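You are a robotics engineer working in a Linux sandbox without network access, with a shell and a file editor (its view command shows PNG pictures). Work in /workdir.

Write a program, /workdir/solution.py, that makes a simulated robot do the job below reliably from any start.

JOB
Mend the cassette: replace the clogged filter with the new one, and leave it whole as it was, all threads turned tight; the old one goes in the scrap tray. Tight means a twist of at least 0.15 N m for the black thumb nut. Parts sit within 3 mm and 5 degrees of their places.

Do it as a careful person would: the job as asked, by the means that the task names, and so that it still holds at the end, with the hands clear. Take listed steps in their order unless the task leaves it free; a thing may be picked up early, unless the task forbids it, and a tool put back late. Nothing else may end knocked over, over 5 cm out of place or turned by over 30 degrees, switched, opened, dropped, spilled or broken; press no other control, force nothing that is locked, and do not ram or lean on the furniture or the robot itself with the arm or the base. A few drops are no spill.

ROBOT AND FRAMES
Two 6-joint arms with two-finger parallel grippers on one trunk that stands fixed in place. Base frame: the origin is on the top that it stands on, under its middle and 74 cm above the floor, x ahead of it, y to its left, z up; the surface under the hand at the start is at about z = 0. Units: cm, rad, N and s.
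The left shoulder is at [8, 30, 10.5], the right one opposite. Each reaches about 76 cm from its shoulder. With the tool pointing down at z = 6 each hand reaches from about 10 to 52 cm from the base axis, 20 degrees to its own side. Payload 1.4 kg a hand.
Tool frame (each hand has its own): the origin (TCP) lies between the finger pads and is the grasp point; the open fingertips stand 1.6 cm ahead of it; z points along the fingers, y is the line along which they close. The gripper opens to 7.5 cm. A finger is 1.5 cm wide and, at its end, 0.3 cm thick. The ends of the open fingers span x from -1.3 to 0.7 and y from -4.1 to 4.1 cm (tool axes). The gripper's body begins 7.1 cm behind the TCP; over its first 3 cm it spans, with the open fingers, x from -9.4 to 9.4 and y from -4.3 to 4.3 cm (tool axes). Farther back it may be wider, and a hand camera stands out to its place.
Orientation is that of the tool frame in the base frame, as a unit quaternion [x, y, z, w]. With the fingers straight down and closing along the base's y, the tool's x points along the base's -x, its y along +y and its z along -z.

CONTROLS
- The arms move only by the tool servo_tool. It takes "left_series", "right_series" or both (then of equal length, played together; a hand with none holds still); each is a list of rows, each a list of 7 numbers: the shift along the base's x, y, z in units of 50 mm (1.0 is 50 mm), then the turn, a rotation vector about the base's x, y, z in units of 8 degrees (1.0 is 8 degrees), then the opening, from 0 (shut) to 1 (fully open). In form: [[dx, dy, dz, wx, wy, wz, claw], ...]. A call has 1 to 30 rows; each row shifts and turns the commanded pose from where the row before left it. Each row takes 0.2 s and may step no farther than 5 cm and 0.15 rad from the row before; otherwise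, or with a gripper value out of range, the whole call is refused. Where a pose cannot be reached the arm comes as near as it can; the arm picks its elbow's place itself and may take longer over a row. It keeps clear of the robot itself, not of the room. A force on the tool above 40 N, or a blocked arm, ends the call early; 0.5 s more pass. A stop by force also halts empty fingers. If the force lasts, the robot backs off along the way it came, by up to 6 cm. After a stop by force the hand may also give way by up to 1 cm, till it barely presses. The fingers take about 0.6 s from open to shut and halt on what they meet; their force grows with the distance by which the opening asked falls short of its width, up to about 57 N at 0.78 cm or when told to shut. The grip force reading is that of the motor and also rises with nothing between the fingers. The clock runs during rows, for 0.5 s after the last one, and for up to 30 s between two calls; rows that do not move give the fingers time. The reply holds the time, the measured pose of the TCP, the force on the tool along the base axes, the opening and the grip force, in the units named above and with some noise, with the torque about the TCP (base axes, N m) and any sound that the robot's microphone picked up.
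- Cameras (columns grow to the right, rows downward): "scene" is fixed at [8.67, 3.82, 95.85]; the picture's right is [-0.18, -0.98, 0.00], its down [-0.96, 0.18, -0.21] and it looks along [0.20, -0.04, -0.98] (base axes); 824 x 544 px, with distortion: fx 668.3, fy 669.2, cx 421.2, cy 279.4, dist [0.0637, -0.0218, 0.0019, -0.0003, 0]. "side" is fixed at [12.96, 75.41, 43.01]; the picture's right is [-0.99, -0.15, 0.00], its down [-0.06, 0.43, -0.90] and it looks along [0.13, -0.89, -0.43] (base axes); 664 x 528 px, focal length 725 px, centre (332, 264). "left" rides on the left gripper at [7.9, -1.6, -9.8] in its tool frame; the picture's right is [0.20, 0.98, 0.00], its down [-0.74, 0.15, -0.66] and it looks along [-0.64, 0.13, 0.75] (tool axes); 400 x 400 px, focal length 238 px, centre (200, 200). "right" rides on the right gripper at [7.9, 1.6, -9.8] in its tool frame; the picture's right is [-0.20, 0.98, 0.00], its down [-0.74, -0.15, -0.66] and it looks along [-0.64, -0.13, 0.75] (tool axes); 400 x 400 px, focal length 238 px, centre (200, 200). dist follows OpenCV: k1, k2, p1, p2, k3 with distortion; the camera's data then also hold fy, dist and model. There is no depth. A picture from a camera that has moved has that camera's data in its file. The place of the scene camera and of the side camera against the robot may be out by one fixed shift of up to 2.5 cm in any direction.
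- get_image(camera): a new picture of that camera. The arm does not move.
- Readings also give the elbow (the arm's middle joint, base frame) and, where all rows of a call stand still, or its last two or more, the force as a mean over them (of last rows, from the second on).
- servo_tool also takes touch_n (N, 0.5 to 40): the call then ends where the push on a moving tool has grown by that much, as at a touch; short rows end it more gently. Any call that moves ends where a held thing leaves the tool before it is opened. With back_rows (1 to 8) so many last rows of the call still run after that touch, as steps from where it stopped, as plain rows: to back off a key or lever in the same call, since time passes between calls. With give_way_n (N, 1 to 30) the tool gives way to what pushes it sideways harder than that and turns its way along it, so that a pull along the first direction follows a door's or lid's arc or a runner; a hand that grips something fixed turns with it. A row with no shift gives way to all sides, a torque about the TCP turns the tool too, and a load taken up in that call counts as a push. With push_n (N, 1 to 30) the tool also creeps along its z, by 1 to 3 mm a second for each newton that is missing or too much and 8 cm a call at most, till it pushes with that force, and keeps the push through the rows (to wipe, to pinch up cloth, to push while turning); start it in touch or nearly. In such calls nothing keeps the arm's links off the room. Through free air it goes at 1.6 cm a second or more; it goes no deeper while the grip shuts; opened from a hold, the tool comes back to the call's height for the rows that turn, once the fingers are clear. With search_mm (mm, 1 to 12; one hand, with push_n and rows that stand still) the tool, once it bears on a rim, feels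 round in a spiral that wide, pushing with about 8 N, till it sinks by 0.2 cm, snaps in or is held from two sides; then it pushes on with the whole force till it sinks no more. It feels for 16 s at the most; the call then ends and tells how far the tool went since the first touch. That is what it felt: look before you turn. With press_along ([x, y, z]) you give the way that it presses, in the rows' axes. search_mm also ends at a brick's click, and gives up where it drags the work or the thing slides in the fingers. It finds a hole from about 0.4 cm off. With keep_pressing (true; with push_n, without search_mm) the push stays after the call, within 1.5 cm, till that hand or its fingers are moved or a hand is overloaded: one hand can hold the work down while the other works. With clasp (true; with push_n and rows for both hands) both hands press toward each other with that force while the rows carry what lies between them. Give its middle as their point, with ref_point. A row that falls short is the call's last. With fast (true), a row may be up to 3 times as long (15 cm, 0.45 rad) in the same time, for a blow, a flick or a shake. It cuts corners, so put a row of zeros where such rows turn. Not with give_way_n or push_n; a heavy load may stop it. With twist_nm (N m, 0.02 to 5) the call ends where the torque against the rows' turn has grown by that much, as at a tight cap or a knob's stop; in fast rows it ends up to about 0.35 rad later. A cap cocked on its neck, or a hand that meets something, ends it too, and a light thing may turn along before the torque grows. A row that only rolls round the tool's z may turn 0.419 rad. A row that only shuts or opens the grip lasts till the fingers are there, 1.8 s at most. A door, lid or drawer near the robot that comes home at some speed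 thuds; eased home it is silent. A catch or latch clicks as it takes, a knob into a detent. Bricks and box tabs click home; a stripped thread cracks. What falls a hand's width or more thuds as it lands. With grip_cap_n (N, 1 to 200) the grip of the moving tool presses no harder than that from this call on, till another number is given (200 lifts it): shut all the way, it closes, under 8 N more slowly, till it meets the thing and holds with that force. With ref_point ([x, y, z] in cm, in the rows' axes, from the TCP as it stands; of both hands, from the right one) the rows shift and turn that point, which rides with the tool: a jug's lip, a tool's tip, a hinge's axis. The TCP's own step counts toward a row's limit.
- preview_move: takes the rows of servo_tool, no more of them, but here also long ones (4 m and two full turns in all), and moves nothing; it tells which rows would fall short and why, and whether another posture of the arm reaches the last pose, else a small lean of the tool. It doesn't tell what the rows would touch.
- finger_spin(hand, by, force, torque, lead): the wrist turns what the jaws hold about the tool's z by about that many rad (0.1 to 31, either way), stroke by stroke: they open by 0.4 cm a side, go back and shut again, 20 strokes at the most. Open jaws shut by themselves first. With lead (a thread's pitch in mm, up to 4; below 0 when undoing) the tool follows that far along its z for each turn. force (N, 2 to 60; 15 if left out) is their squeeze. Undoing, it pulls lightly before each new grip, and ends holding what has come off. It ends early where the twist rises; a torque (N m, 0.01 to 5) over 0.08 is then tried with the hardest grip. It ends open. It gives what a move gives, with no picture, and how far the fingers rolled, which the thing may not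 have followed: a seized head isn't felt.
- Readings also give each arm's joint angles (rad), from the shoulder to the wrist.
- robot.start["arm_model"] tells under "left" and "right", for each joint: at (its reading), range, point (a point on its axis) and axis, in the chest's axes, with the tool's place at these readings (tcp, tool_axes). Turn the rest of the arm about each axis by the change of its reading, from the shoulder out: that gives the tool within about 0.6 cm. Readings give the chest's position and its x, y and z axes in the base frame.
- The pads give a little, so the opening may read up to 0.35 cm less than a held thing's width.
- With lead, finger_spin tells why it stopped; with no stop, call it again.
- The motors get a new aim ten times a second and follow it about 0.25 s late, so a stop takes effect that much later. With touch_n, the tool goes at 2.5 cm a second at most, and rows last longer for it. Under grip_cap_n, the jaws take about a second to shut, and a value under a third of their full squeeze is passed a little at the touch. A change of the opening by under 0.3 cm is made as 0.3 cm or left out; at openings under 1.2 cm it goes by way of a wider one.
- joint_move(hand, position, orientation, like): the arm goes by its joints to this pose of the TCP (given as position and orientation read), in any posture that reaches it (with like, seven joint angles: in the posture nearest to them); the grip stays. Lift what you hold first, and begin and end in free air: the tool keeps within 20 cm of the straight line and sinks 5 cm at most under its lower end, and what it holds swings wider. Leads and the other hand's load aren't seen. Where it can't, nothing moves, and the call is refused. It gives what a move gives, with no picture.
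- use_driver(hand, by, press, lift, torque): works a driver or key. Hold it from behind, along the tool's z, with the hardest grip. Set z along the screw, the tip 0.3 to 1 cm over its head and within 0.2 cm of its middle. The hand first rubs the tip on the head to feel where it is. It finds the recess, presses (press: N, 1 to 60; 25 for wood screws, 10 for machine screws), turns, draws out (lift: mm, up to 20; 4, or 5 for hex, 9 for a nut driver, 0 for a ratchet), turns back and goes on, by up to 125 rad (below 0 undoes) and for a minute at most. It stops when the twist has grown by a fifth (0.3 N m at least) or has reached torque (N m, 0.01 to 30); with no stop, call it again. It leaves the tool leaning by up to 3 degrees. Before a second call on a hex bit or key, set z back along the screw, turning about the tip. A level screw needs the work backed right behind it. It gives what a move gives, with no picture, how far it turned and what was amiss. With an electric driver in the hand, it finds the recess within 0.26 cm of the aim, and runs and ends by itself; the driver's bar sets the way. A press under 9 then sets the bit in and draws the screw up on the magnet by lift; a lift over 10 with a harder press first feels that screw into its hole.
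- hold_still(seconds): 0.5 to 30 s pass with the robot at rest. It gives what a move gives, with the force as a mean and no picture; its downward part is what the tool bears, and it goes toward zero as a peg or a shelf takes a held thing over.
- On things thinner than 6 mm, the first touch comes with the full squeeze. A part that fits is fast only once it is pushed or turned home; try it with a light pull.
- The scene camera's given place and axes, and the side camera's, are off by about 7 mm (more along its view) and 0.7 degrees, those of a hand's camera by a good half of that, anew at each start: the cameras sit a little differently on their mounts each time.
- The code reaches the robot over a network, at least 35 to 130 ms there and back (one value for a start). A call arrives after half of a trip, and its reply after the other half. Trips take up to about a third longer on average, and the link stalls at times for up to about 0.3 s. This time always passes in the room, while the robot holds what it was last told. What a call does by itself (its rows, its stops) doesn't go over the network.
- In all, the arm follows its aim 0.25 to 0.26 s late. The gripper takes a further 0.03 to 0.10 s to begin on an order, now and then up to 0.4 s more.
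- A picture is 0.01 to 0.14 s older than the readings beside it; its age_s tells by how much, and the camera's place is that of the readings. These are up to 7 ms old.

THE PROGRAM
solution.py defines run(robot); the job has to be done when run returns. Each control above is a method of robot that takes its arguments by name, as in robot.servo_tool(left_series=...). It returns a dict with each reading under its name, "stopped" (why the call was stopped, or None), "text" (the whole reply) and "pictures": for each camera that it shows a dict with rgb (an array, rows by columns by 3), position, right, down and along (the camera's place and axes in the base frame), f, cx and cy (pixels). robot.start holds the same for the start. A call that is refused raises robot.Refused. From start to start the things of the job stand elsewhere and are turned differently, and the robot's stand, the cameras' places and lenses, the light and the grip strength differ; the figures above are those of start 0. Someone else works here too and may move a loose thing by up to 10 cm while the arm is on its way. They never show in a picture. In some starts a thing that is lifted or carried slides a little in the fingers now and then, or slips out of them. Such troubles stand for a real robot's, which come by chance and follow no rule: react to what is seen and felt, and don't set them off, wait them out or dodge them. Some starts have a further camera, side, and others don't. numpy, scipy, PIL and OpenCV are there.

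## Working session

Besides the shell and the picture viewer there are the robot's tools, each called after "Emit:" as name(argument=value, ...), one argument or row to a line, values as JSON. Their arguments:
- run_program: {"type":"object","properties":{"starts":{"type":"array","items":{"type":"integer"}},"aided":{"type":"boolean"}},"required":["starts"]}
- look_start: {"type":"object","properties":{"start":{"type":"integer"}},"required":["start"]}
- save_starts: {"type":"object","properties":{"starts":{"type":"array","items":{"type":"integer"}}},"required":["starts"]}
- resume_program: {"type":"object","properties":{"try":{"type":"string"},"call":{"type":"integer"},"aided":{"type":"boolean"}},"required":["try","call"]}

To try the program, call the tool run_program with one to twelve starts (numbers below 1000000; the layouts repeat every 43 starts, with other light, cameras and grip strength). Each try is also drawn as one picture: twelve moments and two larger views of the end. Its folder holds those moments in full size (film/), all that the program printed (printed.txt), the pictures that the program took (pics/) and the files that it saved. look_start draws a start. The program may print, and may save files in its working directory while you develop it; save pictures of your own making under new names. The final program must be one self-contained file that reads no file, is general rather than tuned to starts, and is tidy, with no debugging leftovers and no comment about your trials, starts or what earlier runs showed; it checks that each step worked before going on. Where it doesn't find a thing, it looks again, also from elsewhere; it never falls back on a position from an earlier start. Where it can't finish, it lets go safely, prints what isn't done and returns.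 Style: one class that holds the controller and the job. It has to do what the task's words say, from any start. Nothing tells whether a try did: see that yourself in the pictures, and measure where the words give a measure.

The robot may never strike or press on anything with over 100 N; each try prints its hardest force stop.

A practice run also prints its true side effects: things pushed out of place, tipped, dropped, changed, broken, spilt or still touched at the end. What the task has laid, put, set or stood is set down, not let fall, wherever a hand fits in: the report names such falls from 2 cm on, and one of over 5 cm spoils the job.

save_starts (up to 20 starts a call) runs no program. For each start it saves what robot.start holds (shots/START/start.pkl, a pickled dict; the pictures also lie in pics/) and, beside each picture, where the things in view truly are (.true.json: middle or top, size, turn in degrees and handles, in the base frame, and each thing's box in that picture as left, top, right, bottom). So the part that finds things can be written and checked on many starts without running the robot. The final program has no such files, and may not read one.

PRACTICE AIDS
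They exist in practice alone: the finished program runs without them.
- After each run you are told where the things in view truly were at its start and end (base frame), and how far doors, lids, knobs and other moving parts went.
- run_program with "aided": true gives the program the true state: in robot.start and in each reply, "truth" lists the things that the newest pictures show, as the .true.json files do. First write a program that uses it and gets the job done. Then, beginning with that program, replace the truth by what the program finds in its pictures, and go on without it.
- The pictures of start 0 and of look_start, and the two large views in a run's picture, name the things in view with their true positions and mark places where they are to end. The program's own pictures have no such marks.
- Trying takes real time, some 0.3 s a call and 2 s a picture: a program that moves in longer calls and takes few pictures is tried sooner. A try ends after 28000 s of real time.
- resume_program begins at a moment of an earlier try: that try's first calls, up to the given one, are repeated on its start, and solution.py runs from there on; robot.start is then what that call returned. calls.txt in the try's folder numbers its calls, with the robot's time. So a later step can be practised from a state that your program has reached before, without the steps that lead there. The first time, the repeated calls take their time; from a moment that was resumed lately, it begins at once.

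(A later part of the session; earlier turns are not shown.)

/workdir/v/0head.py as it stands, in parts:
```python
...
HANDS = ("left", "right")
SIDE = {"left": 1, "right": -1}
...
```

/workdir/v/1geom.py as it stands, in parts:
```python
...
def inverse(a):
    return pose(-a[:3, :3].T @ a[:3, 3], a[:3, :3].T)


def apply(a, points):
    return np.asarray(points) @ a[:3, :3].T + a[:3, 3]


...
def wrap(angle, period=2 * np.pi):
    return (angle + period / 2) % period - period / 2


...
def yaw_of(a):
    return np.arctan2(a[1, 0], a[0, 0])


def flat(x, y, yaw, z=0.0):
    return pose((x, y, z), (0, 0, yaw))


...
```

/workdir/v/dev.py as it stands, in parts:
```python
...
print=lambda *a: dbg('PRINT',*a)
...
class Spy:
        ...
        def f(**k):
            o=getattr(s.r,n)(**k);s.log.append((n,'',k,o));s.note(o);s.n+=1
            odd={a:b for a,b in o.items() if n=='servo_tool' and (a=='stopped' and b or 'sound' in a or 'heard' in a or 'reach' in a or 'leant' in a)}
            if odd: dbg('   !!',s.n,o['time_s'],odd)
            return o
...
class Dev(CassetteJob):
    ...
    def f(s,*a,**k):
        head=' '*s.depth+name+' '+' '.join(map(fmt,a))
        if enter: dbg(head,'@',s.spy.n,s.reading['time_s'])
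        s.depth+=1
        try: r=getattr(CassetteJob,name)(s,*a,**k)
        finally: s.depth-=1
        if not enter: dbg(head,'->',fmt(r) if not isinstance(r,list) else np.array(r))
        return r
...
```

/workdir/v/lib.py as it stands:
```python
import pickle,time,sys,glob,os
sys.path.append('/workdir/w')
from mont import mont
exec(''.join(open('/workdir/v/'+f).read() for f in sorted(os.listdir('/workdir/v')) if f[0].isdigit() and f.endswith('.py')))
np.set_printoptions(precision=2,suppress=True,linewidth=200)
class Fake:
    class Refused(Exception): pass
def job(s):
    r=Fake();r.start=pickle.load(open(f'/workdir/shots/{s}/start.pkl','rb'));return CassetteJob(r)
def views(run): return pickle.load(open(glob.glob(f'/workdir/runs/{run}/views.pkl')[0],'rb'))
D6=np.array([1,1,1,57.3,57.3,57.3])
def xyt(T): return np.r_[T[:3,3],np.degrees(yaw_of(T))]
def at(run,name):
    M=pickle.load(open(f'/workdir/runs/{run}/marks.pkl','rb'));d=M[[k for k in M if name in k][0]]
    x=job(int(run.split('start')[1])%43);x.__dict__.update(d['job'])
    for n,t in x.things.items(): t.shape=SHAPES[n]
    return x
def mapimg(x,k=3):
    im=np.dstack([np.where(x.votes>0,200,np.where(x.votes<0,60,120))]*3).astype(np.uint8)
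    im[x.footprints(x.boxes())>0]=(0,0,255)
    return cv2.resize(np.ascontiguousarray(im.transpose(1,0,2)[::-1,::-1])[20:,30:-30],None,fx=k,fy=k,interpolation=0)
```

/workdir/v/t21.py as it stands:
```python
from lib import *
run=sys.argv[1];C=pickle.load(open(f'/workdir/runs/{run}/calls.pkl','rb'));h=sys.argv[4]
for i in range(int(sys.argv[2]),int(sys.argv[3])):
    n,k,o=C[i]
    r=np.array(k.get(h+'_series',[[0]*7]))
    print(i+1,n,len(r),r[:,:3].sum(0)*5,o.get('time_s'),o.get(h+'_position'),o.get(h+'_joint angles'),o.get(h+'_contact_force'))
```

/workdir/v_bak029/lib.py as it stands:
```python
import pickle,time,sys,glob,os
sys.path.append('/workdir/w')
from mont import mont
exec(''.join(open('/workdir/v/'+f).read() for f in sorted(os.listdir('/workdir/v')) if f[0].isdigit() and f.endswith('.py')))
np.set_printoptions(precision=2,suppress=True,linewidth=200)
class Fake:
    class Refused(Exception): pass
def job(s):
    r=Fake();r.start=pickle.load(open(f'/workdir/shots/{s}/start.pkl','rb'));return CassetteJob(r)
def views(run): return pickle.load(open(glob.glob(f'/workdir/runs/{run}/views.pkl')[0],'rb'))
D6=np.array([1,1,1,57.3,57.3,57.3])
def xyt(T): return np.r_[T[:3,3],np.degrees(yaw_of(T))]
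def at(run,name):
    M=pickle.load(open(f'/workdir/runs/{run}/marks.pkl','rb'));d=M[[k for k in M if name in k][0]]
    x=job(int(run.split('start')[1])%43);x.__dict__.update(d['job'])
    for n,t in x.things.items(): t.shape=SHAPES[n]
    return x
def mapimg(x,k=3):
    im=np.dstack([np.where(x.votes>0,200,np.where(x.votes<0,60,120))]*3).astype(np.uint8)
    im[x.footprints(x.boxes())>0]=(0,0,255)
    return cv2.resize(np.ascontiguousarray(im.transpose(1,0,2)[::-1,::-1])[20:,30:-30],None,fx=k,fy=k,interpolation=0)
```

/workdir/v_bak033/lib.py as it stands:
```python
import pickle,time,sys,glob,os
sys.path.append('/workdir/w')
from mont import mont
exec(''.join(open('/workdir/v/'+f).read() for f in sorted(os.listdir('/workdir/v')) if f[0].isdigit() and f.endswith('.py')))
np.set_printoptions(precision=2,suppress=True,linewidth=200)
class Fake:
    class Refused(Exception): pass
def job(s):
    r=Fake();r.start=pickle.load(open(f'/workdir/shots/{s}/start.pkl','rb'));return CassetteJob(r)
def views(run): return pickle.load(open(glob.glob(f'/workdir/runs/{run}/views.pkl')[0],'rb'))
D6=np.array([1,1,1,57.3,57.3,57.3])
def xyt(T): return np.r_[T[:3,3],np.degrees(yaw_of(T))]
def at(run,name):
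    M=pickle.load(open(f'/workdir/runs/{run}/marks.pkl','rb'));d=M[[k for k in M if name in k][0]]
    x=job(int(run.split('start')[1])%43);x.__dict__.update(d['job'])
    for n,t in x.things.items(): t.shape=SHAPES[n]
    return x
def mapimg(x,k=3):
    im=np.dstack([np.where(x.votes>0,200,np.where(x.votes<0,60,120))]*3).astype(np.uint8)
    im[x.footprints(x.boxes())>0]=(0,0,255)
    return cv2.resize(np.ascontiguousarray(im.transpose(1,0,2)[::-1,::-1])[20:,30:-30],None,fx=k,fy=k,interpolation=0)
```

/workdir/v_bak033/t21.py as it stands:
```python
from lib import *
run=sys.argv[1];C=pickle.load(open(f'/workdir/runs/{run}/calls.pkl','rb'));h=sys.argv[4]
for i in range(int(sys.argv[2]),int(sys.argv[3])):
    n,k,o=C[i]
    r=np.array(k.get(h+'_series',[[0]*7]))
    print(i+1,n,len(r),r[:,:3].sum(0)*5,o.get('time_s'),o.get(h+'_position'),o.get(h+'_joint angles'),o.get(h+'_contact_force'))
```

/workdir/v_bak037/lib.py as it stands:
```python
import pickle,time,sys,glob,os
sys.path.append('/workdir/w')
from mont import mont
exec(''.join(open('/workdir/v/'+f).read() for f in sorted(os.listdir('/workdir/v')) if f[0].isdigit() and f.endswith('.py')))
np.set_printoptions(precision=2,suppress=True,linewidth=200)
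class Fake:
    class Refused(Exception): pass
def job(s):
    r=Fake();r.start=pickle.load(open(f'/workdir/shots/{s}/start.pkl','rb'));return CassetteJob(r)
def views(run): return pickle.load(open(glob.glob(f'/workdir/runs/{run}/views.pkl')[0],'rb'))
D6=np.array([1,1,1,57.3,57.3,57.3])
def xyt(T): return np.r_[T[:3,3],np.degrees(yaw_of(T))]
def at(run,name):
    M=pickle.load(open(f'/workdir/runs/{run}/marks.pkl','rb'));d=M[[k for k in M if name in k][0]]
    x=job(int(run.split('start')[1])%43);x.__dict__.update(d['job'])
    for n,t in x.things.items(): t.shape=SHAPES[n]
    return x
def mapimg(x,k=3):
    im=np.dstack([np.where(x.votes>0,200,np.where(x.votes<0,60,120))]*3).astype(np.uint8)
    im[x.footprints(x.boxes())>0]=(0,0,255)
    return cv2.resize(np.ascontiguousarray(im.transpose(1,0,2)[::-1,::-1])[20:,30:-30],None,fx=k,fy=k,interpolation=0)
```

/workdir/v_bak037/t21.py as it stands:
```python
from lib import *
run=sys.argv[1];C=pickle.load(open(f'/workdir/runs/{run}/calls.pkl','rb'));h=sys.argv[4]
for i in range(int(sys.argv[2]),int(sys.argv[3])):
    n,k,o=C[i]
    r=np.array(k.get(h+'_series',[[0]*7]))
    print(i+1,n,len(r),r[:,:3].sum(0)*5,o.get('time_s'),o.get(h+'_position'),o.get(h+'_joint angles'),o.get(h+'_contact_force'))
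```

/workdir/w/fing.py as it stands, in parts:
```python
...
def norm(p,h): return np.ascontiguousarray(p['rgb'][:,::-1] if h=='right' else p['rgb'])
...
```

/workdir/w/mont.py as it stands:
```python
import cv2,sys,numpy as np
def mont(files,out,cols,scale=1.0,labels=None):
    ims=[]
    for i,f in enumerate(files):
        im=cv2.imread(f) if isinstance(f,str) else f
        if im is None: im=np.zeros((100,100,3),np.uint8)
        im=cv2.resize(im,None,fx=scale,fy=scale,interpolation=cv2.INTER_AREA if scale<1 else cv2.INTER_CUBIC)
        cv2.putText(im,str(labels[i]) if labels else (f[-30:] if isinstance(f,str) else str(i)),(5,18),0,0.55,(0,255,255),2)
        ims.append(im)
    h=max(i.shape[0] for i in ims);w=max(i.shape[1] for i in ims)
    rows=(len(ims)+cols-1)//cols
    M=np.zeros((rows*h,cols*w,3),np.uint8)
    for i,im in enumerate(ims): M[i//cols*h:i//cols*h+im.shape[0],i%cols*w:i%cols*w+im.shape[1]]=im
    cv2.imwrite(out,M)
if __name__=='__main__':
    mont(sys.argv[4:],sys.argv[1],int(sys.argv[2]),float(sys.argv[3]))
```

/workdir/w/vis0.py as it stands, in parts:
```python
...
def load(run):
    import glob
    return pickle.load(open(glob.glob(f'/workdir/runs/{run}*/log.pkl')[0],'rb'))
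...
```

```bash
cd /workdir/v; sed -n '/MARK put in the grille/,/MARK tighten the left/p' ../runs/037_start21/dbg.txt | cut -c1-150 | grep -v "  grasp [0-9]\|settle\|descend\|learn\|recog" | head -14; python3 t21.py 037_start21 521 532 left | cut -c1-170; python3 t21.py 037_start21 524 525 right; echo; sed -n '/MARK put in the new/,/did not go home/p' ../runs/037_start24/dbg.txt | cut -c1-150 | sed -n '/locate/,/park/p'; python3 - <<'E'
import sys;sys.path.insert(0,'/workdir/v')
from lib import *
for run,lo,hi,names in (('037_start24',0,999,('screen',)),('037_start30',0,999,('new filter',)),('037_start32',0,999,('screen',))):
    V=views(run);print(run)
    for i,v in enumerate(V):
        if v['held'] in names and i>60:
            T=v['truth'];f=T['cassette frame'];t=T[{'screen':'dust screen'}.get(v['held'],v['held'])]
            F=flat(*f['centre'][:2],np.radians(f['yaw']));r=apply(inverse(F),t['centre'])
            if np.hypot(*r[:2])>1.5: continue
            x=job(0) if 'x' not in dir() else x
            b=x.things['frame' if 'filter' in v['held'] else 'new filter'];E=flat(*v['state'][b.slot]);P=v['tool']@v['grasp'];e=inverse(E)@P
            s=np.sign(np.cos(yaw_of(E)-yaw_of(F)))
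            print(i,'true',r,wrap(np.radians(t['yaw']-f['yaw']),np.pi)*57.3,t['tilt'],'est',e[:3,3]*[s,s,1],round(wrap(yaw_of(e),np.pi)*57.3,1),v['grasp'][:3,3])
E
```

```text
MARK put in the grille call 461 t 885.70 cpu 27.58 00:58:14
screw_on left @ 461 885.70
 start_nut left @ 461 885.70
  take left nut .. .. @ 461 885.70
   grasp left [ 14.05  11.13   1.55 123.24] 2.60 20 @ 464 889.50
  locate left grille 2 @ 474 907.70
  feel_nut left [23.6  18.98  0.   62.34] @ 480 917.60
  guide_home left [23.59 18.96  4.92 62.34] 0.68 @ 485 925.70
   sunk left [  23.6    18.96    6.66 -177.66] 0.25 -> True
   sunk left [  23.6    18.96    6.38 -177.66] 0.50 -> True
 clamp right @ 497 944.40
  grasp right [ 24.18  -0.83   6.15 152.15] 0.60 10 @ 501 953.90
 grasp left [  23.88   19.      6.75 -177.22] 2.60 30 @ 511 972.50
 stroke_range left -> [-2.04  2.14]
522 servo_tool 2 [0. 0. 0.] 990.2 [23.95, 20.18, 6.58] [0.707, -0.251, 0.0, 2.279, 1.18, 1.576, -1.936] [1.8, -1.9, 0.9]
523 servo_tool 10 [-0.89 -0.27 -0.05] 992.8 [23.27, 19.83, 6.58] [0.337, -0.265, 0.0, 2.286, 1.178, 1.59, 1.871] [5.3, -2.7, 2.1]
524 servo_tool 2 [0. 0. 0.] 994.6 [23.19, 19.81, 6.55] [0.34, -0.265, 0.0, 2.288, 1.18, 1.59, 1.873] [3.6, -1.3, 0.6]
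525 servo_tool 15 [ 0.87  0.25 -0.03] 999.0 [24.01, 20.15, 6.6] [0.71, -0.251, 0.0, 2.278, 1.18, 1.58, -1.934] [5.0, -4.2, 1.4]
526 servo_tool 2 [0. 0. 0.] 1000.1 [24.03, 20.18, 6.59] [0.707, -0.25, 0.0, 2.278, 1.182, 1.578, -1.937] [0.7, -1.9, 0.7]
527 servo_tool 10 [-0.87 -0.25 -0.04] 1001.3 [24.0, 20.45, 6.67] [0.677, -0.086, 0.0, 2.152, 1.148, 1.58, -1.002] [-2.5, 1.0, -2.0]
528 servo_tool 2 [0. 0. 0.] 1003.2 [24.04, 20.37, 6.65] [0.679, -0.082, 0.0, 2.15, 1.147, 1.581, -0.998] [-3.0, 2.3, -0.4]
529 servo_tool 4 [-0.21  0.01 -0.19] 1005.0 [24.15, 20.19, 6.39] [0.705, -0.244, 0.0, 2.283, 1.168, 1.581, -1.925] [2.0, -4.7, 0.9]
530 servo_tool 2 [0. 0. 0.] 1006.1 [24.17, 20.19, 6.4] [0.703, -0.244, 0.0, 2.283, 1.168, 1.581, -1.93] [2.0, -4.0, -0.5]
531 servo_tool 10 [-1.01 -0.4  -0.1 ] 1007.3 [24.16, 20.33, 6.7] [0.686, -0.096, 0.0, 2.159, 1.136, 1.588, -1.016] [-4.7, 2.3, -0.6]
532 servo_tool 2 [0. 0. 0.] 1009.0 [24.32, 20.28, 6.67] [0.684, -0.087, 0.0, 2.152, 1.136, 1.588, -1.016] [-0.9, 0.0, 0.9]
525 servo_tool 1 [0 0 0] 999.0 [23.44, 0.77, 6.56] [0.92, 0.311, 0.0, 1.707, 1.077, 1.543, 1.381] [-1.2, -0.8, 0.3]

 locate right new filter 2 @ 403 774.70
    grasp 71 [ 0.    0.   -0.   -0.   -0.06 -0.03]
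     learn 71 shown 0.62 share 0.99 u 2 [ 0.26 -0.17 -0.01 -0.   -0.04  0.49]
  recognise view new filter -> 0.30
    grasp 72 [-0.01  0.01  0.   -0.15  0.04 -0.04]
     learn 72 shown 0.56 share 1.00 u 11 [-0.1   0.16 -0.01 -0.31 -0.12 -0.16]
  recognise view new filter -> 0.19
 guide_home right [ 32.92   5.26   2.7  -99.83] 2.90 @ 409 787.70
    grasp 73 [-0.01  0.   -0.01  0.07  0.09  0.08]
  settle right [  32.95    5.26    7.55 -100.06] 0.08 -> 0.32
  descend right [  32.95    5.26    6.7  -100.06] -> 0.22
     grasp 74 [-0.01 -0.    0.02 -0.08  0.37 -0.16]
  sunk right [  32.95    5.26    6.7  -100.06] 0.25 -> False
  stir right [  32.95    5.26    6.7  -100.06] 0.25 @ 420 810.00
      grasp 75 [ 0.01 -0.    0.    0.05 -0.28  0.04]
   sunk right [  32.95    5.26    6.7  -100.06] 0.25 -> False
      grasp 76 [ 0.01  0.01  0.01  0.14 -1.87 -0.08]
   sunk right [  32.95    5.26    6.7  -100.06] 0.25 -> False
      grasp 77 [ 0.01 -0.01  0.    0.17 -0.59  0.04]
   sunk right [  32.95    5.26    6.7  -100.06] 0.25 -> False
  park screen @ 427 832.20
037_start24
74 true [-0.1  -0.02  5.8 ] 0.0 2 est [ 1.16 -0.56  5.34] 0.0 [0.02 0.03 1.59]
75 true [-0.03  0.2   5.7 ] 0.0 3 est [ 1.13 -0.52  5.32] -0.1 [0.02 0.03 1.58]
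76 true [-0.13  0.18  5.7 ] 1.0000736613927521 4 est [ 0.76 -0.35  5.38] -0.3 [0.03 0.02 1.57]
77 true [-0.16  0.28  5.8 ] 2.0001473227855042 5 est [ 1.02 -0.46  5.32] -0.2 [0.05 0.03 1.57]
83 true [-0.9   0.44  7.2 ] 0.0 2 est [-0.89  0.28  6.73] 0.1 [0.2  0.03 1.59]
84 true [0.  0.  4.9] 0.0 1 est [ 0.17 -0.01  4.58] -0.2 [0.19 0.03 1.59]
85 true [0.  0.  3.1] 0.0 0 est [ 0.21 -0.07  2.59] -0.1 [0.19 0.03 1.58]
037_start30
63 true [-0.27  0.24  7.2 ] 89.00655586395483 1 est [-0.17  0.02  6.5 ] 89.8 [0.19 0.   2.07]
64 true [0.02 0.2  7.1 ] 89.00655586395483 1 est [-0.12  0.32  6.41] 89.6 [ 0.19 -0.    2.07]
65 true [0.02 0.2  4.3 ] 0.0 1 est [-0.17  0.17  3.71] -0.0 [0.19 0.   2.08]
66 true [0.41 0.05 3.3 ] 0.0 1 est [0.18 0.06 2.63] -0.1 [0.16 0.   2.07]
67 true [0.41 0.05 3.1 ] 0.0 3 est [0.32 0.07 2.48] 0.0 [-0.01  0.01  2.1 ]
68 true [0.41 0.05 2.8 ] 0.0 5 est [0.34 0.07 2.22] 0.0 [-0.07  0.02  2.12]
69 true [0.41 0.06 2.7 ] 1.0000736613927521 6 est [0.35 0.05 2.1 ] 0.1 [-0.1   0.01  2.12]
70 true [0.51 0.05 2.7 ] 0.0 6 est [0.47 0.15 2.02] 0.1 [-0.2   0.02  2.14]
71 true [0.41 0.06 2.7 ] 0.0 6 est [0.42 0.13 2.01] 0.0 [-0.21  0.01  2.12]
72 true [ 0.5  -0.05  2.7 ] 0.0 6 est [0.39 0.13 2.01] -0.1 [-0.22  0.01  2.09]
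73 true [ 0.6  -0.07  2.7 ] -1.0000736613927521 6 est [0.28 0.1  2.02] -0.1 [-0.22  0.01  2.07]
78 true [0.32 0.16 7.2 ] -90.00662952534756 1 est [-0.16  0.12  6.47] -89.9 [-0.05  0.02  2.02]
79 true [-0.09  0.11  7.2 ] -90.00662952534756 1 est [-0.12  0.1   6.5 ] 90.0 [-0.05  0.01  2.  ]
80 true [ 0.  -0.   4.4] 0.0 1 est [-0.05  0.01  3.76] 0.1 [-0.05  0.01  2.  ]
81 true [ 0. -0.  3.] -1.0000736613927521 0 est [-0.08  0.04  2.29] -0.0 [-0.05  0.01  2.  ]
82 true [-0.   0.   1.9] 0.0 0 est [0.02 0.05 1.27] -0.2 [-0.05  0.01  2.  ]
037_start32
76 true [-0.19 -0.07  7.2 ] -2.0001473227855042 0 est [-0.15 -0.2   6.66] -1.3 [6.31 0.09 2.23]
77 true [0.02 0.22 6.1 ] 0.0 1 est [-0.02  0.14  5.53] 0.2 [6.31 0.09 2.23]
78 true [0.21 0.29 6.2 ] 0.0 1 est [0.17 0.21 5.59] 0.1 [6.31 0.08 2.24]
79 true [0.08 0.35 6.1 ] -1.0000736613927521 1 est [0.12 0.19 5.55] -0.1 [6.31 0.08 2.26]
80 true [-0.06 -0.13  5.6 ] 0.0 1 est [-0.02  0.12  5.15] 0.2 [6.31 0.08 2.26]
81 true [-0.09 -0.04  3.2 ] -1.0000736613927521 0 est [-0.03  0.06  2.72] -0.0 [6.31 0.08 2.26]
```

```bash
cd /workdir/v; grep -H '!!' ../runs/037*/dbg.txt | grep -v "torque grew" | grep -v start21 | cut -c9-200; grep -c leant ../runs/037*/dbg.txt | grep -v :0; python3 t21.py 037_start24 408 424 right | cut -c1-170; python3 - <<'E'
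import sys;sys.path.insert(0,'/workdir/v')
from lib import *
V=views('037_start24');x=job(24)
for i in range(71,78):
    v=V[i];T=v['truth'];print(i,v['n'],xyt(v['tool']),v['state'][x.things['new filter'].slot],T['cassette frame']['centre'],T['cassette frame']['yaw'],T['dust screen']['centre'],T['dust screen']['tilt'])
E
```

```text
037_start20/dbg.txt:   !! 435 820.70 {'stopped': 'stopped in row 17 (right hand): the held thing left the tool; the commanded pose is now the measured one'}
037_start28/dbg.txt:   !! 280 562.20 {'stopped': 'stopped in row 7 (left hand): the held thing left the tool; the commanded pose is now the measured one'}
037_start28/dbg.txt:   !! 447 871.10 {'stopped': 'stopped in row 17 (left hand): the held thing left the tool; the commanded pose is now the measured one'}
037_start28/dbg.txt:   !! 467 908.80 {'stopped': 'stopped in row 4 (left hand): the held thing left the tool; the commanded pose is now the measured one'}
409 get_image 1 [0 0 0] None None None None
410 servo_tool 21 [ 3.69 -0.89 -0.74] 792.8 [32.65, 7.87, 10.04] [1.005, 0.833, 0.0, 0.735, 1.398, 1.59, -0.433] [-0.8, 2.5, -0.1]
411 servo_tool 4 [-0.26  0.14 -0.9 ] 794.1 [33.37, 9.33, 9.18] [1.005, 0.901, 0.0, 0.648, 1.395, 1.58, -0.428] [-6.3, -8.3, -5.2]
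412 get_image 1 [0 0 0] None None None None
413 servo_tool 8 [ 0.05  0.04 -0.57] 796.5 [32.76, 8.29, 7.84] [1.004, 0.897, 0.0, 0.703, 1.401, 1.58, -0.429] [8.9, 12.1, 3.2]
414 servo_tool 8 [-0.2  -0.33  0.23] 798.6 [32.58, 7.92, 8.16] [1.004, 0.881, 0.0, 0.723, 1.405, 1.581, -0.429] [-0.5, -1.1, -3.1]
415 servo_tool 8 [-0.04 -0.02 -0.01] 800.9 [32.89, 8.48, 8.5] [1.005, 0.892, 0.0, 0.689, 1.403, 1.585, -0.433] [4.2, 5.6, 1.7]
416 servo_tool 8 [-0.31 -0.48 -0.29] 803.1 [32.42, 7.62, 7.72] [1.002, 0.885, 0.0, 0.735, 1.408, 1.583, -0.428] [-8.9, -15.2, -7.3]
417 servo_tool 8 [0.07 0.22 0.34] 805.3 [32.96, 8.62, 8.76] [1.007, 0.888, 0.0, 0.684, 1.401, 1.587, -0.431] [-6.0, -8.7, -4.6]
418 servo_tool 8 [-0.36 -0.59 -0.5 ] 807.5 [32.52, 8.08, 7.75] [1.005, 0.895, 0.0, 0.712, 1.407, 1.583, -0.431] [-3.0, -4.3, -2.7]
419 servo_tool 10 [-0.03 -0.17 -0.48] 810.0 [31.86, 6.82, 7.42] [1.004, 0.867, 0.0, 0.782, 1.414, 1.58, -0.433] [0.0, -1.0, -0.6]
420 get_image 1 [0 0 0] None None None None
421 servo_tool 30 [ 0.  0. -0.] 816.8 [31.89, 6.85, 7.37] [1.004, 0.869, 0.0, 0.78, 1.412, 1.585, -0.429] [2.8, 3.8, 0.0]
422 get_image 1 [0 0 0] None None None None
423 servo_tool 30 [-0. -0. -0.] 823.6 [32.14, 7.16, 7.41] [1.004, 0.88, 0.0, 0.759, 1.412, 1.585, -0.426] [3.3, 6.3, 0.2]
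424 get_image 1 [0 0 0] None None None None
71 406 [  35.14   -0.32    9.01 -160.04] [32.99  5.34 -1.74] [33.5, 5.1, 2.8] -99.0 [35.8, -0.4, 7.9] 1
72 409 [ 30.02   5.46   8.54 -10.05] [32.82  5.15 -1.74] [33.5, 5.1, 2.8] -99.0 [30.5, 5.3, 7.4] 1
73 412 [ 33.72   6.72   8.39 -99.87] [32.92  5.26 -1.74] [33.5, 5.1, 2.8] -99.0 [34.5, 6.7, 7.2] 4
74 420 [ 32.24   4.27   6.92 -99.89] [32.92  5.26 -1.74] [32.9, 3.9, 2.8] -99.0 [32.9, 4.0, 5.8] 2
75 422 [  32.28    4.3     6.9  -100.08] [32.92  5.26 -1.74] [32.8, 4.0, 2.8] -99.0 [33.0, 4.0, 5.7] 3
76 424 [  32.5     4.63    6.94 -100.23] [32.92  5.26 -1.74] [33.0, 4.3, 2.8] -100.0 [33.2, 4.4, 5.7] 4
77 426 [  32.36    4.41    6.88 -100.16] [32.92  5.26 -1.74] [32.8, 4.1, 2.8] -101.0 [33.1, 4.2, 5.8] 5
```

```bash
cd /workdir/v; cat > t47.py <<'E'
from lib import *
R=[]
for d in sorted(glob.glob('/workdir/runs/03[2367]_start*')):
    C=pickle.load(open(d+'/calls.pkl','rb'))
    for i,(n,k,o) in enumerate(C):
        for h in HANDS:
            r=k.get(h+'_series')
            if n=='servo_tool' and r and len(r)==8 and not k.get('fast') and 'twist_nm' not in k and np.abs(np.array(r)[:,5].sum())<.5:
                p=np.array(o[h+'_position']);v=p[:2]-(6,30*SIDE[h]);F=np.array(o[h+'_contact_force'])
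                R.append((np.linalg.norm(v),abs(F[:2]@v/np.linalg.norm(v)),p[2],o[h+'_joint angles'][3],d[15:],i))
A=np.array([r[:4] for r in R])
for lo in range(14,54,3):
    m=(A[:,0]>=lo)&(A[:,0]<lo+3)
    if m.any(): print(lo,m.sum(),np.percentile(A[m,1],[50,90,99]),(A[m,1]>7).sum())
import collections
print(collections.Counter((r[4],int(r[0]),round(r[3],1)) for r in R if r[1]>8))
E
python3 t47.py; grep -h "settle" ../runs/03[367]*/dbg.txt | awk '$NF>0.3' | cut -c1-90 | head -30
```

```text
14 17 [1.75 4.3  5.49] 0
17 159 [3.23 5.49 6.95] 2
20 198 [1.17 3.14 6.56] 1
23 307 [1.33 3.22 7.  ] 4
26 416 [1.49 3.84 6.1 ] 1
29 566 [1.98 5.3  8.14] 15
32 662 [2.12 5.44 8.49] 23
35 414 [2.33 6.11 8.59] 21
38 294 [ 3.14  7.64 11.38] 41
41 71 [ 4.74  8.26 11.27] 14
44 79 [ 6.87 11.42 16.61] 36
47 27 [ 7.04 14.51 17.47] 14
Counter({('32_start26', 46, 0.8): 5, ('32_start7', 40, 1.3): 4, ('33_start18', 49, 0.7): 4, ('33_start18', 49, 0.8): 4, ('32_start2', 38, 1.1): 2, ('32_start26', 45, 0.9): 2, ('33_start19', 32, 1.5): 2, ('33_start7', 46, 1.0): 2, ('36_start9', 38, 1.4): 2, ('37_start22', 48, 0.9): 2, ('37_start24', 46, 0.8): 2, ('37_start24', 47, 0.7): 2, ('37_start24', 45, 0.7): 2, ('37_start24', 45, 0.8): 2, ('37_start25', 38, 1.1): 2, ('37_start30', 40, 1.1): 2, ('37_start30', 45, 0.8): 2, ('37_start30', 39, 1.2): 2, ('37_start30', 44, 0.8): 2, ('37_start30', 40, 1.0): 2, ('32_start12', 31, 1.5): 1, ('32_start12', 42, 1.1): 1, ('32_start2', 38, 1.2): 1, ('32_start2', 39, 1.1): 1, ('32_start26', 33, 1.5): 1, ('32_start26', 43, 1.0): 1, ('32_start26', 36, 1.4): 1, ('32_start26', 46, 1.0): 1, ('32_start26', 46, 0.9): 1, ('32_start26', 38, 1.5): 1, ('32_start7', 46, 0.9): 1, ('32_start7', 49, 0.6): 1, ('32_start7', 40, 1.4): 1, ('32_start7', 40, 1.2): 1, ('33_start19', 41, 1.0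): 1, ('33_start19', 42, 1.1): 1, ('33_start27', 41, 1.0): 1, ('33_start3', 33, 1.5): 1, ('33_start33', 32, 1.5): 1, ('33_start37', 32, 1.5): 1, ('33_start37', 35, 1.6): 1, ('33_start37', 33, 1.5): 1, ('33_start39', 31, 1.5): 1, ('33_start7', 46, 0.9): 1, ('33_start8', 42, 1.2): 1, ('36_start1', 36, 1.4): 1, ('36_start10', 32, 1.5): 1, ('36_start13', 31, 1.5): 1, ('36_start15', 30, 1.5): 1, ('36_start18', 36, 1.5): 1, ('36_start23', 39, 1.2): 1, ('36_start39', 36, 1.4): 1, ('36_start6', 43, 1.1): 1, ('36_start6', 37, 1.4): 1, ('36_start9', 38, 1.2): 1, ('37_start21', 43, 0.9): 1, ('37_start21', 44, 0.8): 1, ('37_start21', 44, 0.9): 1, ('37_start21', 44, 1.0): 1, ('37_start24', 46, 0.7): 1, ('37_start25', 31, 1.5): 1, ('37_start28', 35, 1.3): 1, ('37_start30', 45, 0.7): 1, ('37_start30', 41, 1.1): 1, ('37_start31', 30, 1.5): 1, ('37_start32', 31, 1.5): 1, ('37_start34', 32, 1.5): 1, ('37_start34', 40, 1.2): 1})
  settle left [24.05  4.54  5.16 83.76] 0.08 -> 0.36
  settle right [  32.95    5.26    7.55 -100.06] 0.08 -> 0.32
```

```bash
cd /workdir/v; cat > t48.py <<'E'
from lib import *
import collections
R=[]
for d in sorted(glob.glob(f'/workdir/runs/{sys.argv[1]}_start*')):
    C=pickle.load(open(d+'/calls.pkl','rb'));last={}
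    for i,(n,k,o) in enumerate(C):
        if n!='servo_tool': continue
        for h in HANDS:
            r=k.get(h+'_series');p=np.array(o[h+'_position'])
            if r and h in last and not o['stopped'] and not any('reach' in a for a in o):
                r=np.array(r);e=p-last[h]-r[:,:3].sum(0)*5;v=p[:2]-(6,30*SIDE[h]);u=v/np.linalg.norm(v)
                R.append((np.linalg.norm(v),e[:2]@u,e[2],p[2],len(r),d[15:],i+1,np.array(o[h+'_contact_force'])[:2]@u))
            last[h]=p
A=np.array([r[:5] for r in R])
for lo in range(14,54,3):
    m=(A[:,0]>=lo)&(A[:,0]<lo+3)
    if m.any(): print(lo,m.sum(),np.percentile(abs(A[m,1]),[50,90,99]),(abs(A[m,1])>.7).sum())
for r in [r for r in R if abs(r[1])>.75][:45]: print(r[5],r[6],'reach %.0f rad %.2f dz %.2f z %.1f rows %d'%r[:5],'F %.0f'%r[7])
E
python3 t48.py '03[367]'
```

```text
14 83 [0.1  0.54 1.  ] 5
17 959 [0.15 0.76 0.94] 139
20 2054 [0.06 0.4  0.78] 35
23 2140 [0.06 0.3  0.69] 19
26 3105 [0.06 0.23 0.63] 18
29 3629 [0.06 0.27 0.8 ] 61
32 4247 [0.06 0.2  0.56] 18
35 1938 [0.05 0.19 0.41] 1
38 962 [0.06 0.19 0.42] 2
41 353 [0.08 0.24 0.53] 2
44 164 [0.09 0.28 1.08] 6
47 67 [0.11 0.84 2.55] 9
50 3 [0.15 1.33 1.59] 1
33_start16 34 reach 19 rad 0.76 dz 0.16 z 15.9 rows 13 F 3
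33_start16 36 reach 32 rad -0.78 dz -0.06 z 16.8 rows 8 F -5
33_start16 53 reach 31 rad -0.80 dz 0.04 z 16.9 rows 8 F 1
33_start18 31 reach 18 rad 0.78 dz 0.10 z 16.1 rows 13 F 2
33_start18 44 reach 17 rad -0.80 dz -0.02 z 15.9 rows 8 F -2
33_start19 42 reach 19 rad -0.76 dz -0.01 z 15.9 rows 8 F -4
33_start19 46 reach 19 rad 0.77 dz 0.05 z 16.1 rows 13 F 1
33_start19 48 reach 32 rad -0.80 dz 0.02 z 17.0 rows 8 F -8
33_start19 63 reach 19 rad 0.80 dz 0.00 z 16.2 rows 13 F 3
33_start19 65 reach 32 rad -0.80 dz 0.04 z 17.2 rows 8 F -10
33_start19 104 reach 21 rad -0.81 dz 0.29 z 12.0 rows 24 F -5
33_start19 273 reach 21 rad 0.89 dz -0.01 z 9.0 rows 4 F 4
33_start19 560 reach 33 rad -0.95 dz -0.56 z 8.3 rows 6 F -1
33_start23 14 reach 31 rad -0.80 dz -0.10 z 16.7 rows 8 F -5
33_start23 25 reach 18 rad -0.78 dz -0.03 z 15.9 rows 8 F -2
33_start23 41 reach 17 rad -0.76 dz -0.08 z 16.0 rows 8 F -5
33_start23 62 reach 18 rad 0.76 dz 0.10 z 16.0 rows 13 F 5
33_start27 27 reach 17 rad -0.90 dz -0.03 z 16.1 rows 8 F -4
33_start27 31 reach 17 rad 0.87 dz 0.16 z 16.1 rows 13 F 2
33_start27 33 reach 29 rad -0.89 dz -0.13 z 16.6 rows 8 F -5
33_start27 44 reach 17 rad -1.00 dz -0.02 z 15.9 rows 8 F -4
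33_start27 333 reach 29 rad -0.76 dz 0.30 z 9.0 rows 6 F -8
33_start27 343 reach 29 rad -0.87 dz 0.28 z 9.0 rows 6 F -5
33_start27 353 reach 29 rad -0.76 dz 0.14 z 9.1 rows 6 F -5
33_start3 33 reach 31 rad -1.03 dz -0.03 z 16.8 rows 8 F -5
33_start3 50 reach 31 rad -0.96 dz 0.04 z 16.9 rows 8 F -6
33_start3 88 reach 21 rad -0.81 dz 0.39 z 12.1 rows 28 F -5
33_start3 189 reach 24 rad -0.78 dz 0.08 z 8.9 rows 16 F -5
33_start3 331 reach 19 rad -0.98 dz -0.22 z 8.8 rows 30 F -2
33_start3 349 reach 17 rad 1.03 dz 0.10 z 9.3 rows 19 F 1
33_start3 613 reach 23 rad -0.78 dz 0.01 z 9.1 rows 16 F -4
33_start33 24 reach 18 rad 0.82 dz 0.05 z 16.5 rows 8 F 7
33_start33 26 reach 18 rad -1.00 dz -0.21 z 16.0 rows 8 F -1
33_start33 30 reach 18 rad 0.86 dz 0.25 z 16.3 rows 13 F 3
33_start33 32 reach 31 rad -1.03 dz -0.12 z 16.8 rows 8 F -5
33_start33 43 reach 19 rad -0.97 dz -0.11 z 15.9 rows 8 F -3
33_start33 47 reach 19 rad 0.89 dz 0.19 z 16.4 rows 13 F 2
33_start33 49 reach 32 rad -0.92 dz -0.09 z 17.4 rows 8 F -8
33_start33 333 reach 22 rad -0.82 dz 0.10 z 8.9 rows 12 F -4
33_start37 7 reach 26 rad -0.79 dz 0.08 z 9.4 rows 14 F -3
33_start37 30 reach 19 rad -0.83 dz -0.14 z 15.9 rows 8 F -5
33_start37 36 reach 32 rad -0.96 dz -0.08 z 17.1 rows 8 F -5
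33_start37 51 reach 19 rad 0.75 dz 0.22 z 16.3 rows 13 F 3
33_start39 6 reach 18 rad 0.76 dz -0.20 z 16.1 rows 8 F 1
33_start39 8 reach 18 rad -0.76 dz 0.00 z 15.9 rows 8 F -3
```

```bash
cd /workdir/v; sed -i 's/if abs(r\[1\])>.75\]/if abs(r[1])>.55 and r[0]>39]/' t48.py; python3 t48.py '03[2367]' | tail -n +14; python3 - <<'E'
import sys;sys.path.insert(0,'/workdir/v')
from lib import *
C=pickle.load(open('/workdir/runs/037_start24/calls.pkl','rb'))
for i in (409,410): print(np.array(C[i][1]['right_series'])[-5:]*[5,5,5,8,8,8,1],{k:v for k,v in C[i][2].items() if 'right' in k})
E
```

```text
32_start26 16 reach 43 rad 1.75 dz 0.28 z 16.2 rows 13 F -9
32_start26 18 reach 53 rad 1.18 dz 0.76 z 11.8 rows 14 F -5
32_start26 32 reach 52 rad 2.13 dz 0.58 z 11.2 rows 24 F -11
32_start26 34 reach 40 rad -2.24 dz -1.01 z 15.9 rows 30 F -3
32_start26 37 reach 47 rad 1.44 dz 1.07 z 17.6 rows 10 F -17
32_start26 304 reach 47 rad 0.56 dz 0.82 z 9.6 rows 12 F -12
32_start26 308 reach 46 rad -0.69 dz -0.92 z 6.2 rows 8 F -5
32_start26 314 reach 48 rad 2.34 dz 0.37 z 8.2 rows 8 F -6
32_start26 315 reach 46 rad -0.98 dz -1.24 z 8.8 rows 4 F 7
32_start26 335 reach 47 rad 0.59 dz 0.45 z 9.3 rows 2 F -4
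32_start26 336 reach 46 rad -0.84 dz 0.15 z 5.5 rows 5 F 5
32_start26 346 reach 47 rad 1.37 dz -0.95 z 9.9 rows 4 F -15
32_start26 447 reach 46 rad -0.57 dz -0.93 z 9.2 rows 30 F 13
32_start26 594 reach 48 rad 0.88 dz 0.22 z 9.8 rows 30 F -6
32_start7 35 reach 41 rad -0.76 dz 0.28 z 16.3 rows 20 F -7
33_start7 35 reach 39 rad -0.60 dz 0.30 z 16.3 rows 20 F -10
36_start10 452 reach 46 rad 0.61 dz 0.39 z 11.8 rows 13 F -10
37_start17 446 reach 43 rad 0.58 dz 0.21 z 9.3 rows 18 F -14
37_start21 99 reach 41 rad -0.61 dz 1.08 z 15.4 rows 30 F -8
37_start21 415 reach 45 rad 0.97 dz 0.02 z 9.2 rows 19 F -1
37_start21 417 reach 44 rad -0.84 dz -0.32 z 8.3 rows 8 F -6
37_start24 15 reach 46 rad 0.98 dz 0.16 z 9.7 rows 12 F -9
37_start24 17 reach 42 rad -1.07 dz -1.33 z 14.2 rows 30 F 5
37_start24 310 reach 47 rad 1.29 dz 0.53 z 8.4 rows 8 F -16
37_start24 411 reach 48 rad 1.64 dz 0.04 z 9.2 rows 4 F -10
37_start24 413 reach 47 rad -1.26 dz -0.77 z 7.8 rows 8 F 15
37_start24 415 reach 47 rad 0.68 dz 0.35 z 8.5 rows 8 F 7
37_start24 417 reach 47 rad 0.91 dz 0.70 z 8.8 rows 8 F -11
37_start24 419 reach 45 rad -1.25 dz 0.15 z 7.4 rows 10 F -1
37_start24 427 reach 48 rad 2.50 dz 0.04 z 8.8 rows 6 F -10
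37_start24 429 reach 50 rad 0.77 dz 0.09 z 10.0 rows 3 F -6
37_start24 457 reach 48 rad 1.24 dz 0.65 z 9.6 rows 19 F -18
37_start24 458 reach 50 rad 1.62 dz 0.15 z 9.7 rows 3 F -22
37_start24 460 reach 49 rad -2.64 dz -0.95 z 9.7 rows 4 F 14
37_start24 464 reach 47 rad 0.69 dz 0.94 z 8.9 rows 21 F -16
37_start24 466 reach 46 rad -0.79 dz -0.23 z 8.1 rows 8 F -10
37_start24 645 reach 48 rad 1.10 dz 1.04 z 9.6 rows 24 F -18
37_start24 647 reach 44 rad -1.16 dz -0.95 z 9.5 rows 30 F 13
37_start24 701 reach 48 rad 0.79 dz 1.10 z 9.6 rows 21 F 3
37_start24 703 reach 40 rad -0.79 dz -0.93 z 9.3 rows 30 F 1
[[ 0.07  0.1   0.    0.5   0.38 -4.21  0.  ]
 [ 0.07  0.1   0.    0.5   0.38 -4.21  0.  ]
 [ 0.11  0.21  0.    0.77  0.58 -6.3   0.  ]
 [ 0.07  0.17  0.    0.52  0.39 -4.19  0.  ]
 [ 0.03  0.09  0.    0.26  0.2  -2.1   0.  ]] {'right_position': [32.65, 7.87, 10.04], 'right_orientation': [-0.655, 0.751, 0.016, 0.087], 'right_contact_force': [-0.8, 2.5, -0.1], 'right_wrist_torque': [0.0, 0.05, 0.11], 'right_finger_gap': 5.55, 'right_finger_force': 16.0, 'right_joint angles': [1.005, 0.833, 0.0, 0.735, 1.398, 1.59, -0.433], 'right_elbow': [17.51, -11.79, 28.3], "right joints allow a turn about the tool's z of": [2.618, -1.571]}
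[[-0.17  0.14 -0.28 -0.19  0.97  0.26  0.  ]
 [-0.04  0.   -0.31 -0.64  0.53 -0.01  0.  ]
 [-0.04  0.   -0.21 -0.42  0.36 -0.    0.  ]
 [-0.01  0.   -0.1  -0.21  0.18 -0.    0.  ]] {'right_position': [33.37, 9.33, 9.18], 'right_orientation': [-0.653, 0.751, 0.024, 0.097], 'right_contact_force': [-6.3, -8.3, -5.2], 'right_wrist_torque': [0.45, -0.4, 0.04], 'right_finger_gap': 5.55, 'right_finger_force': 16.6, 'right_joint angles': [1.005, 0.901, 0.0, 0.648, 1.395, 1.58, -0.428], 'right_elbow': [18.21, -10.9, 26.92], "right joints allow a turn about the tool's z of": [2.443, -1.571]}
```

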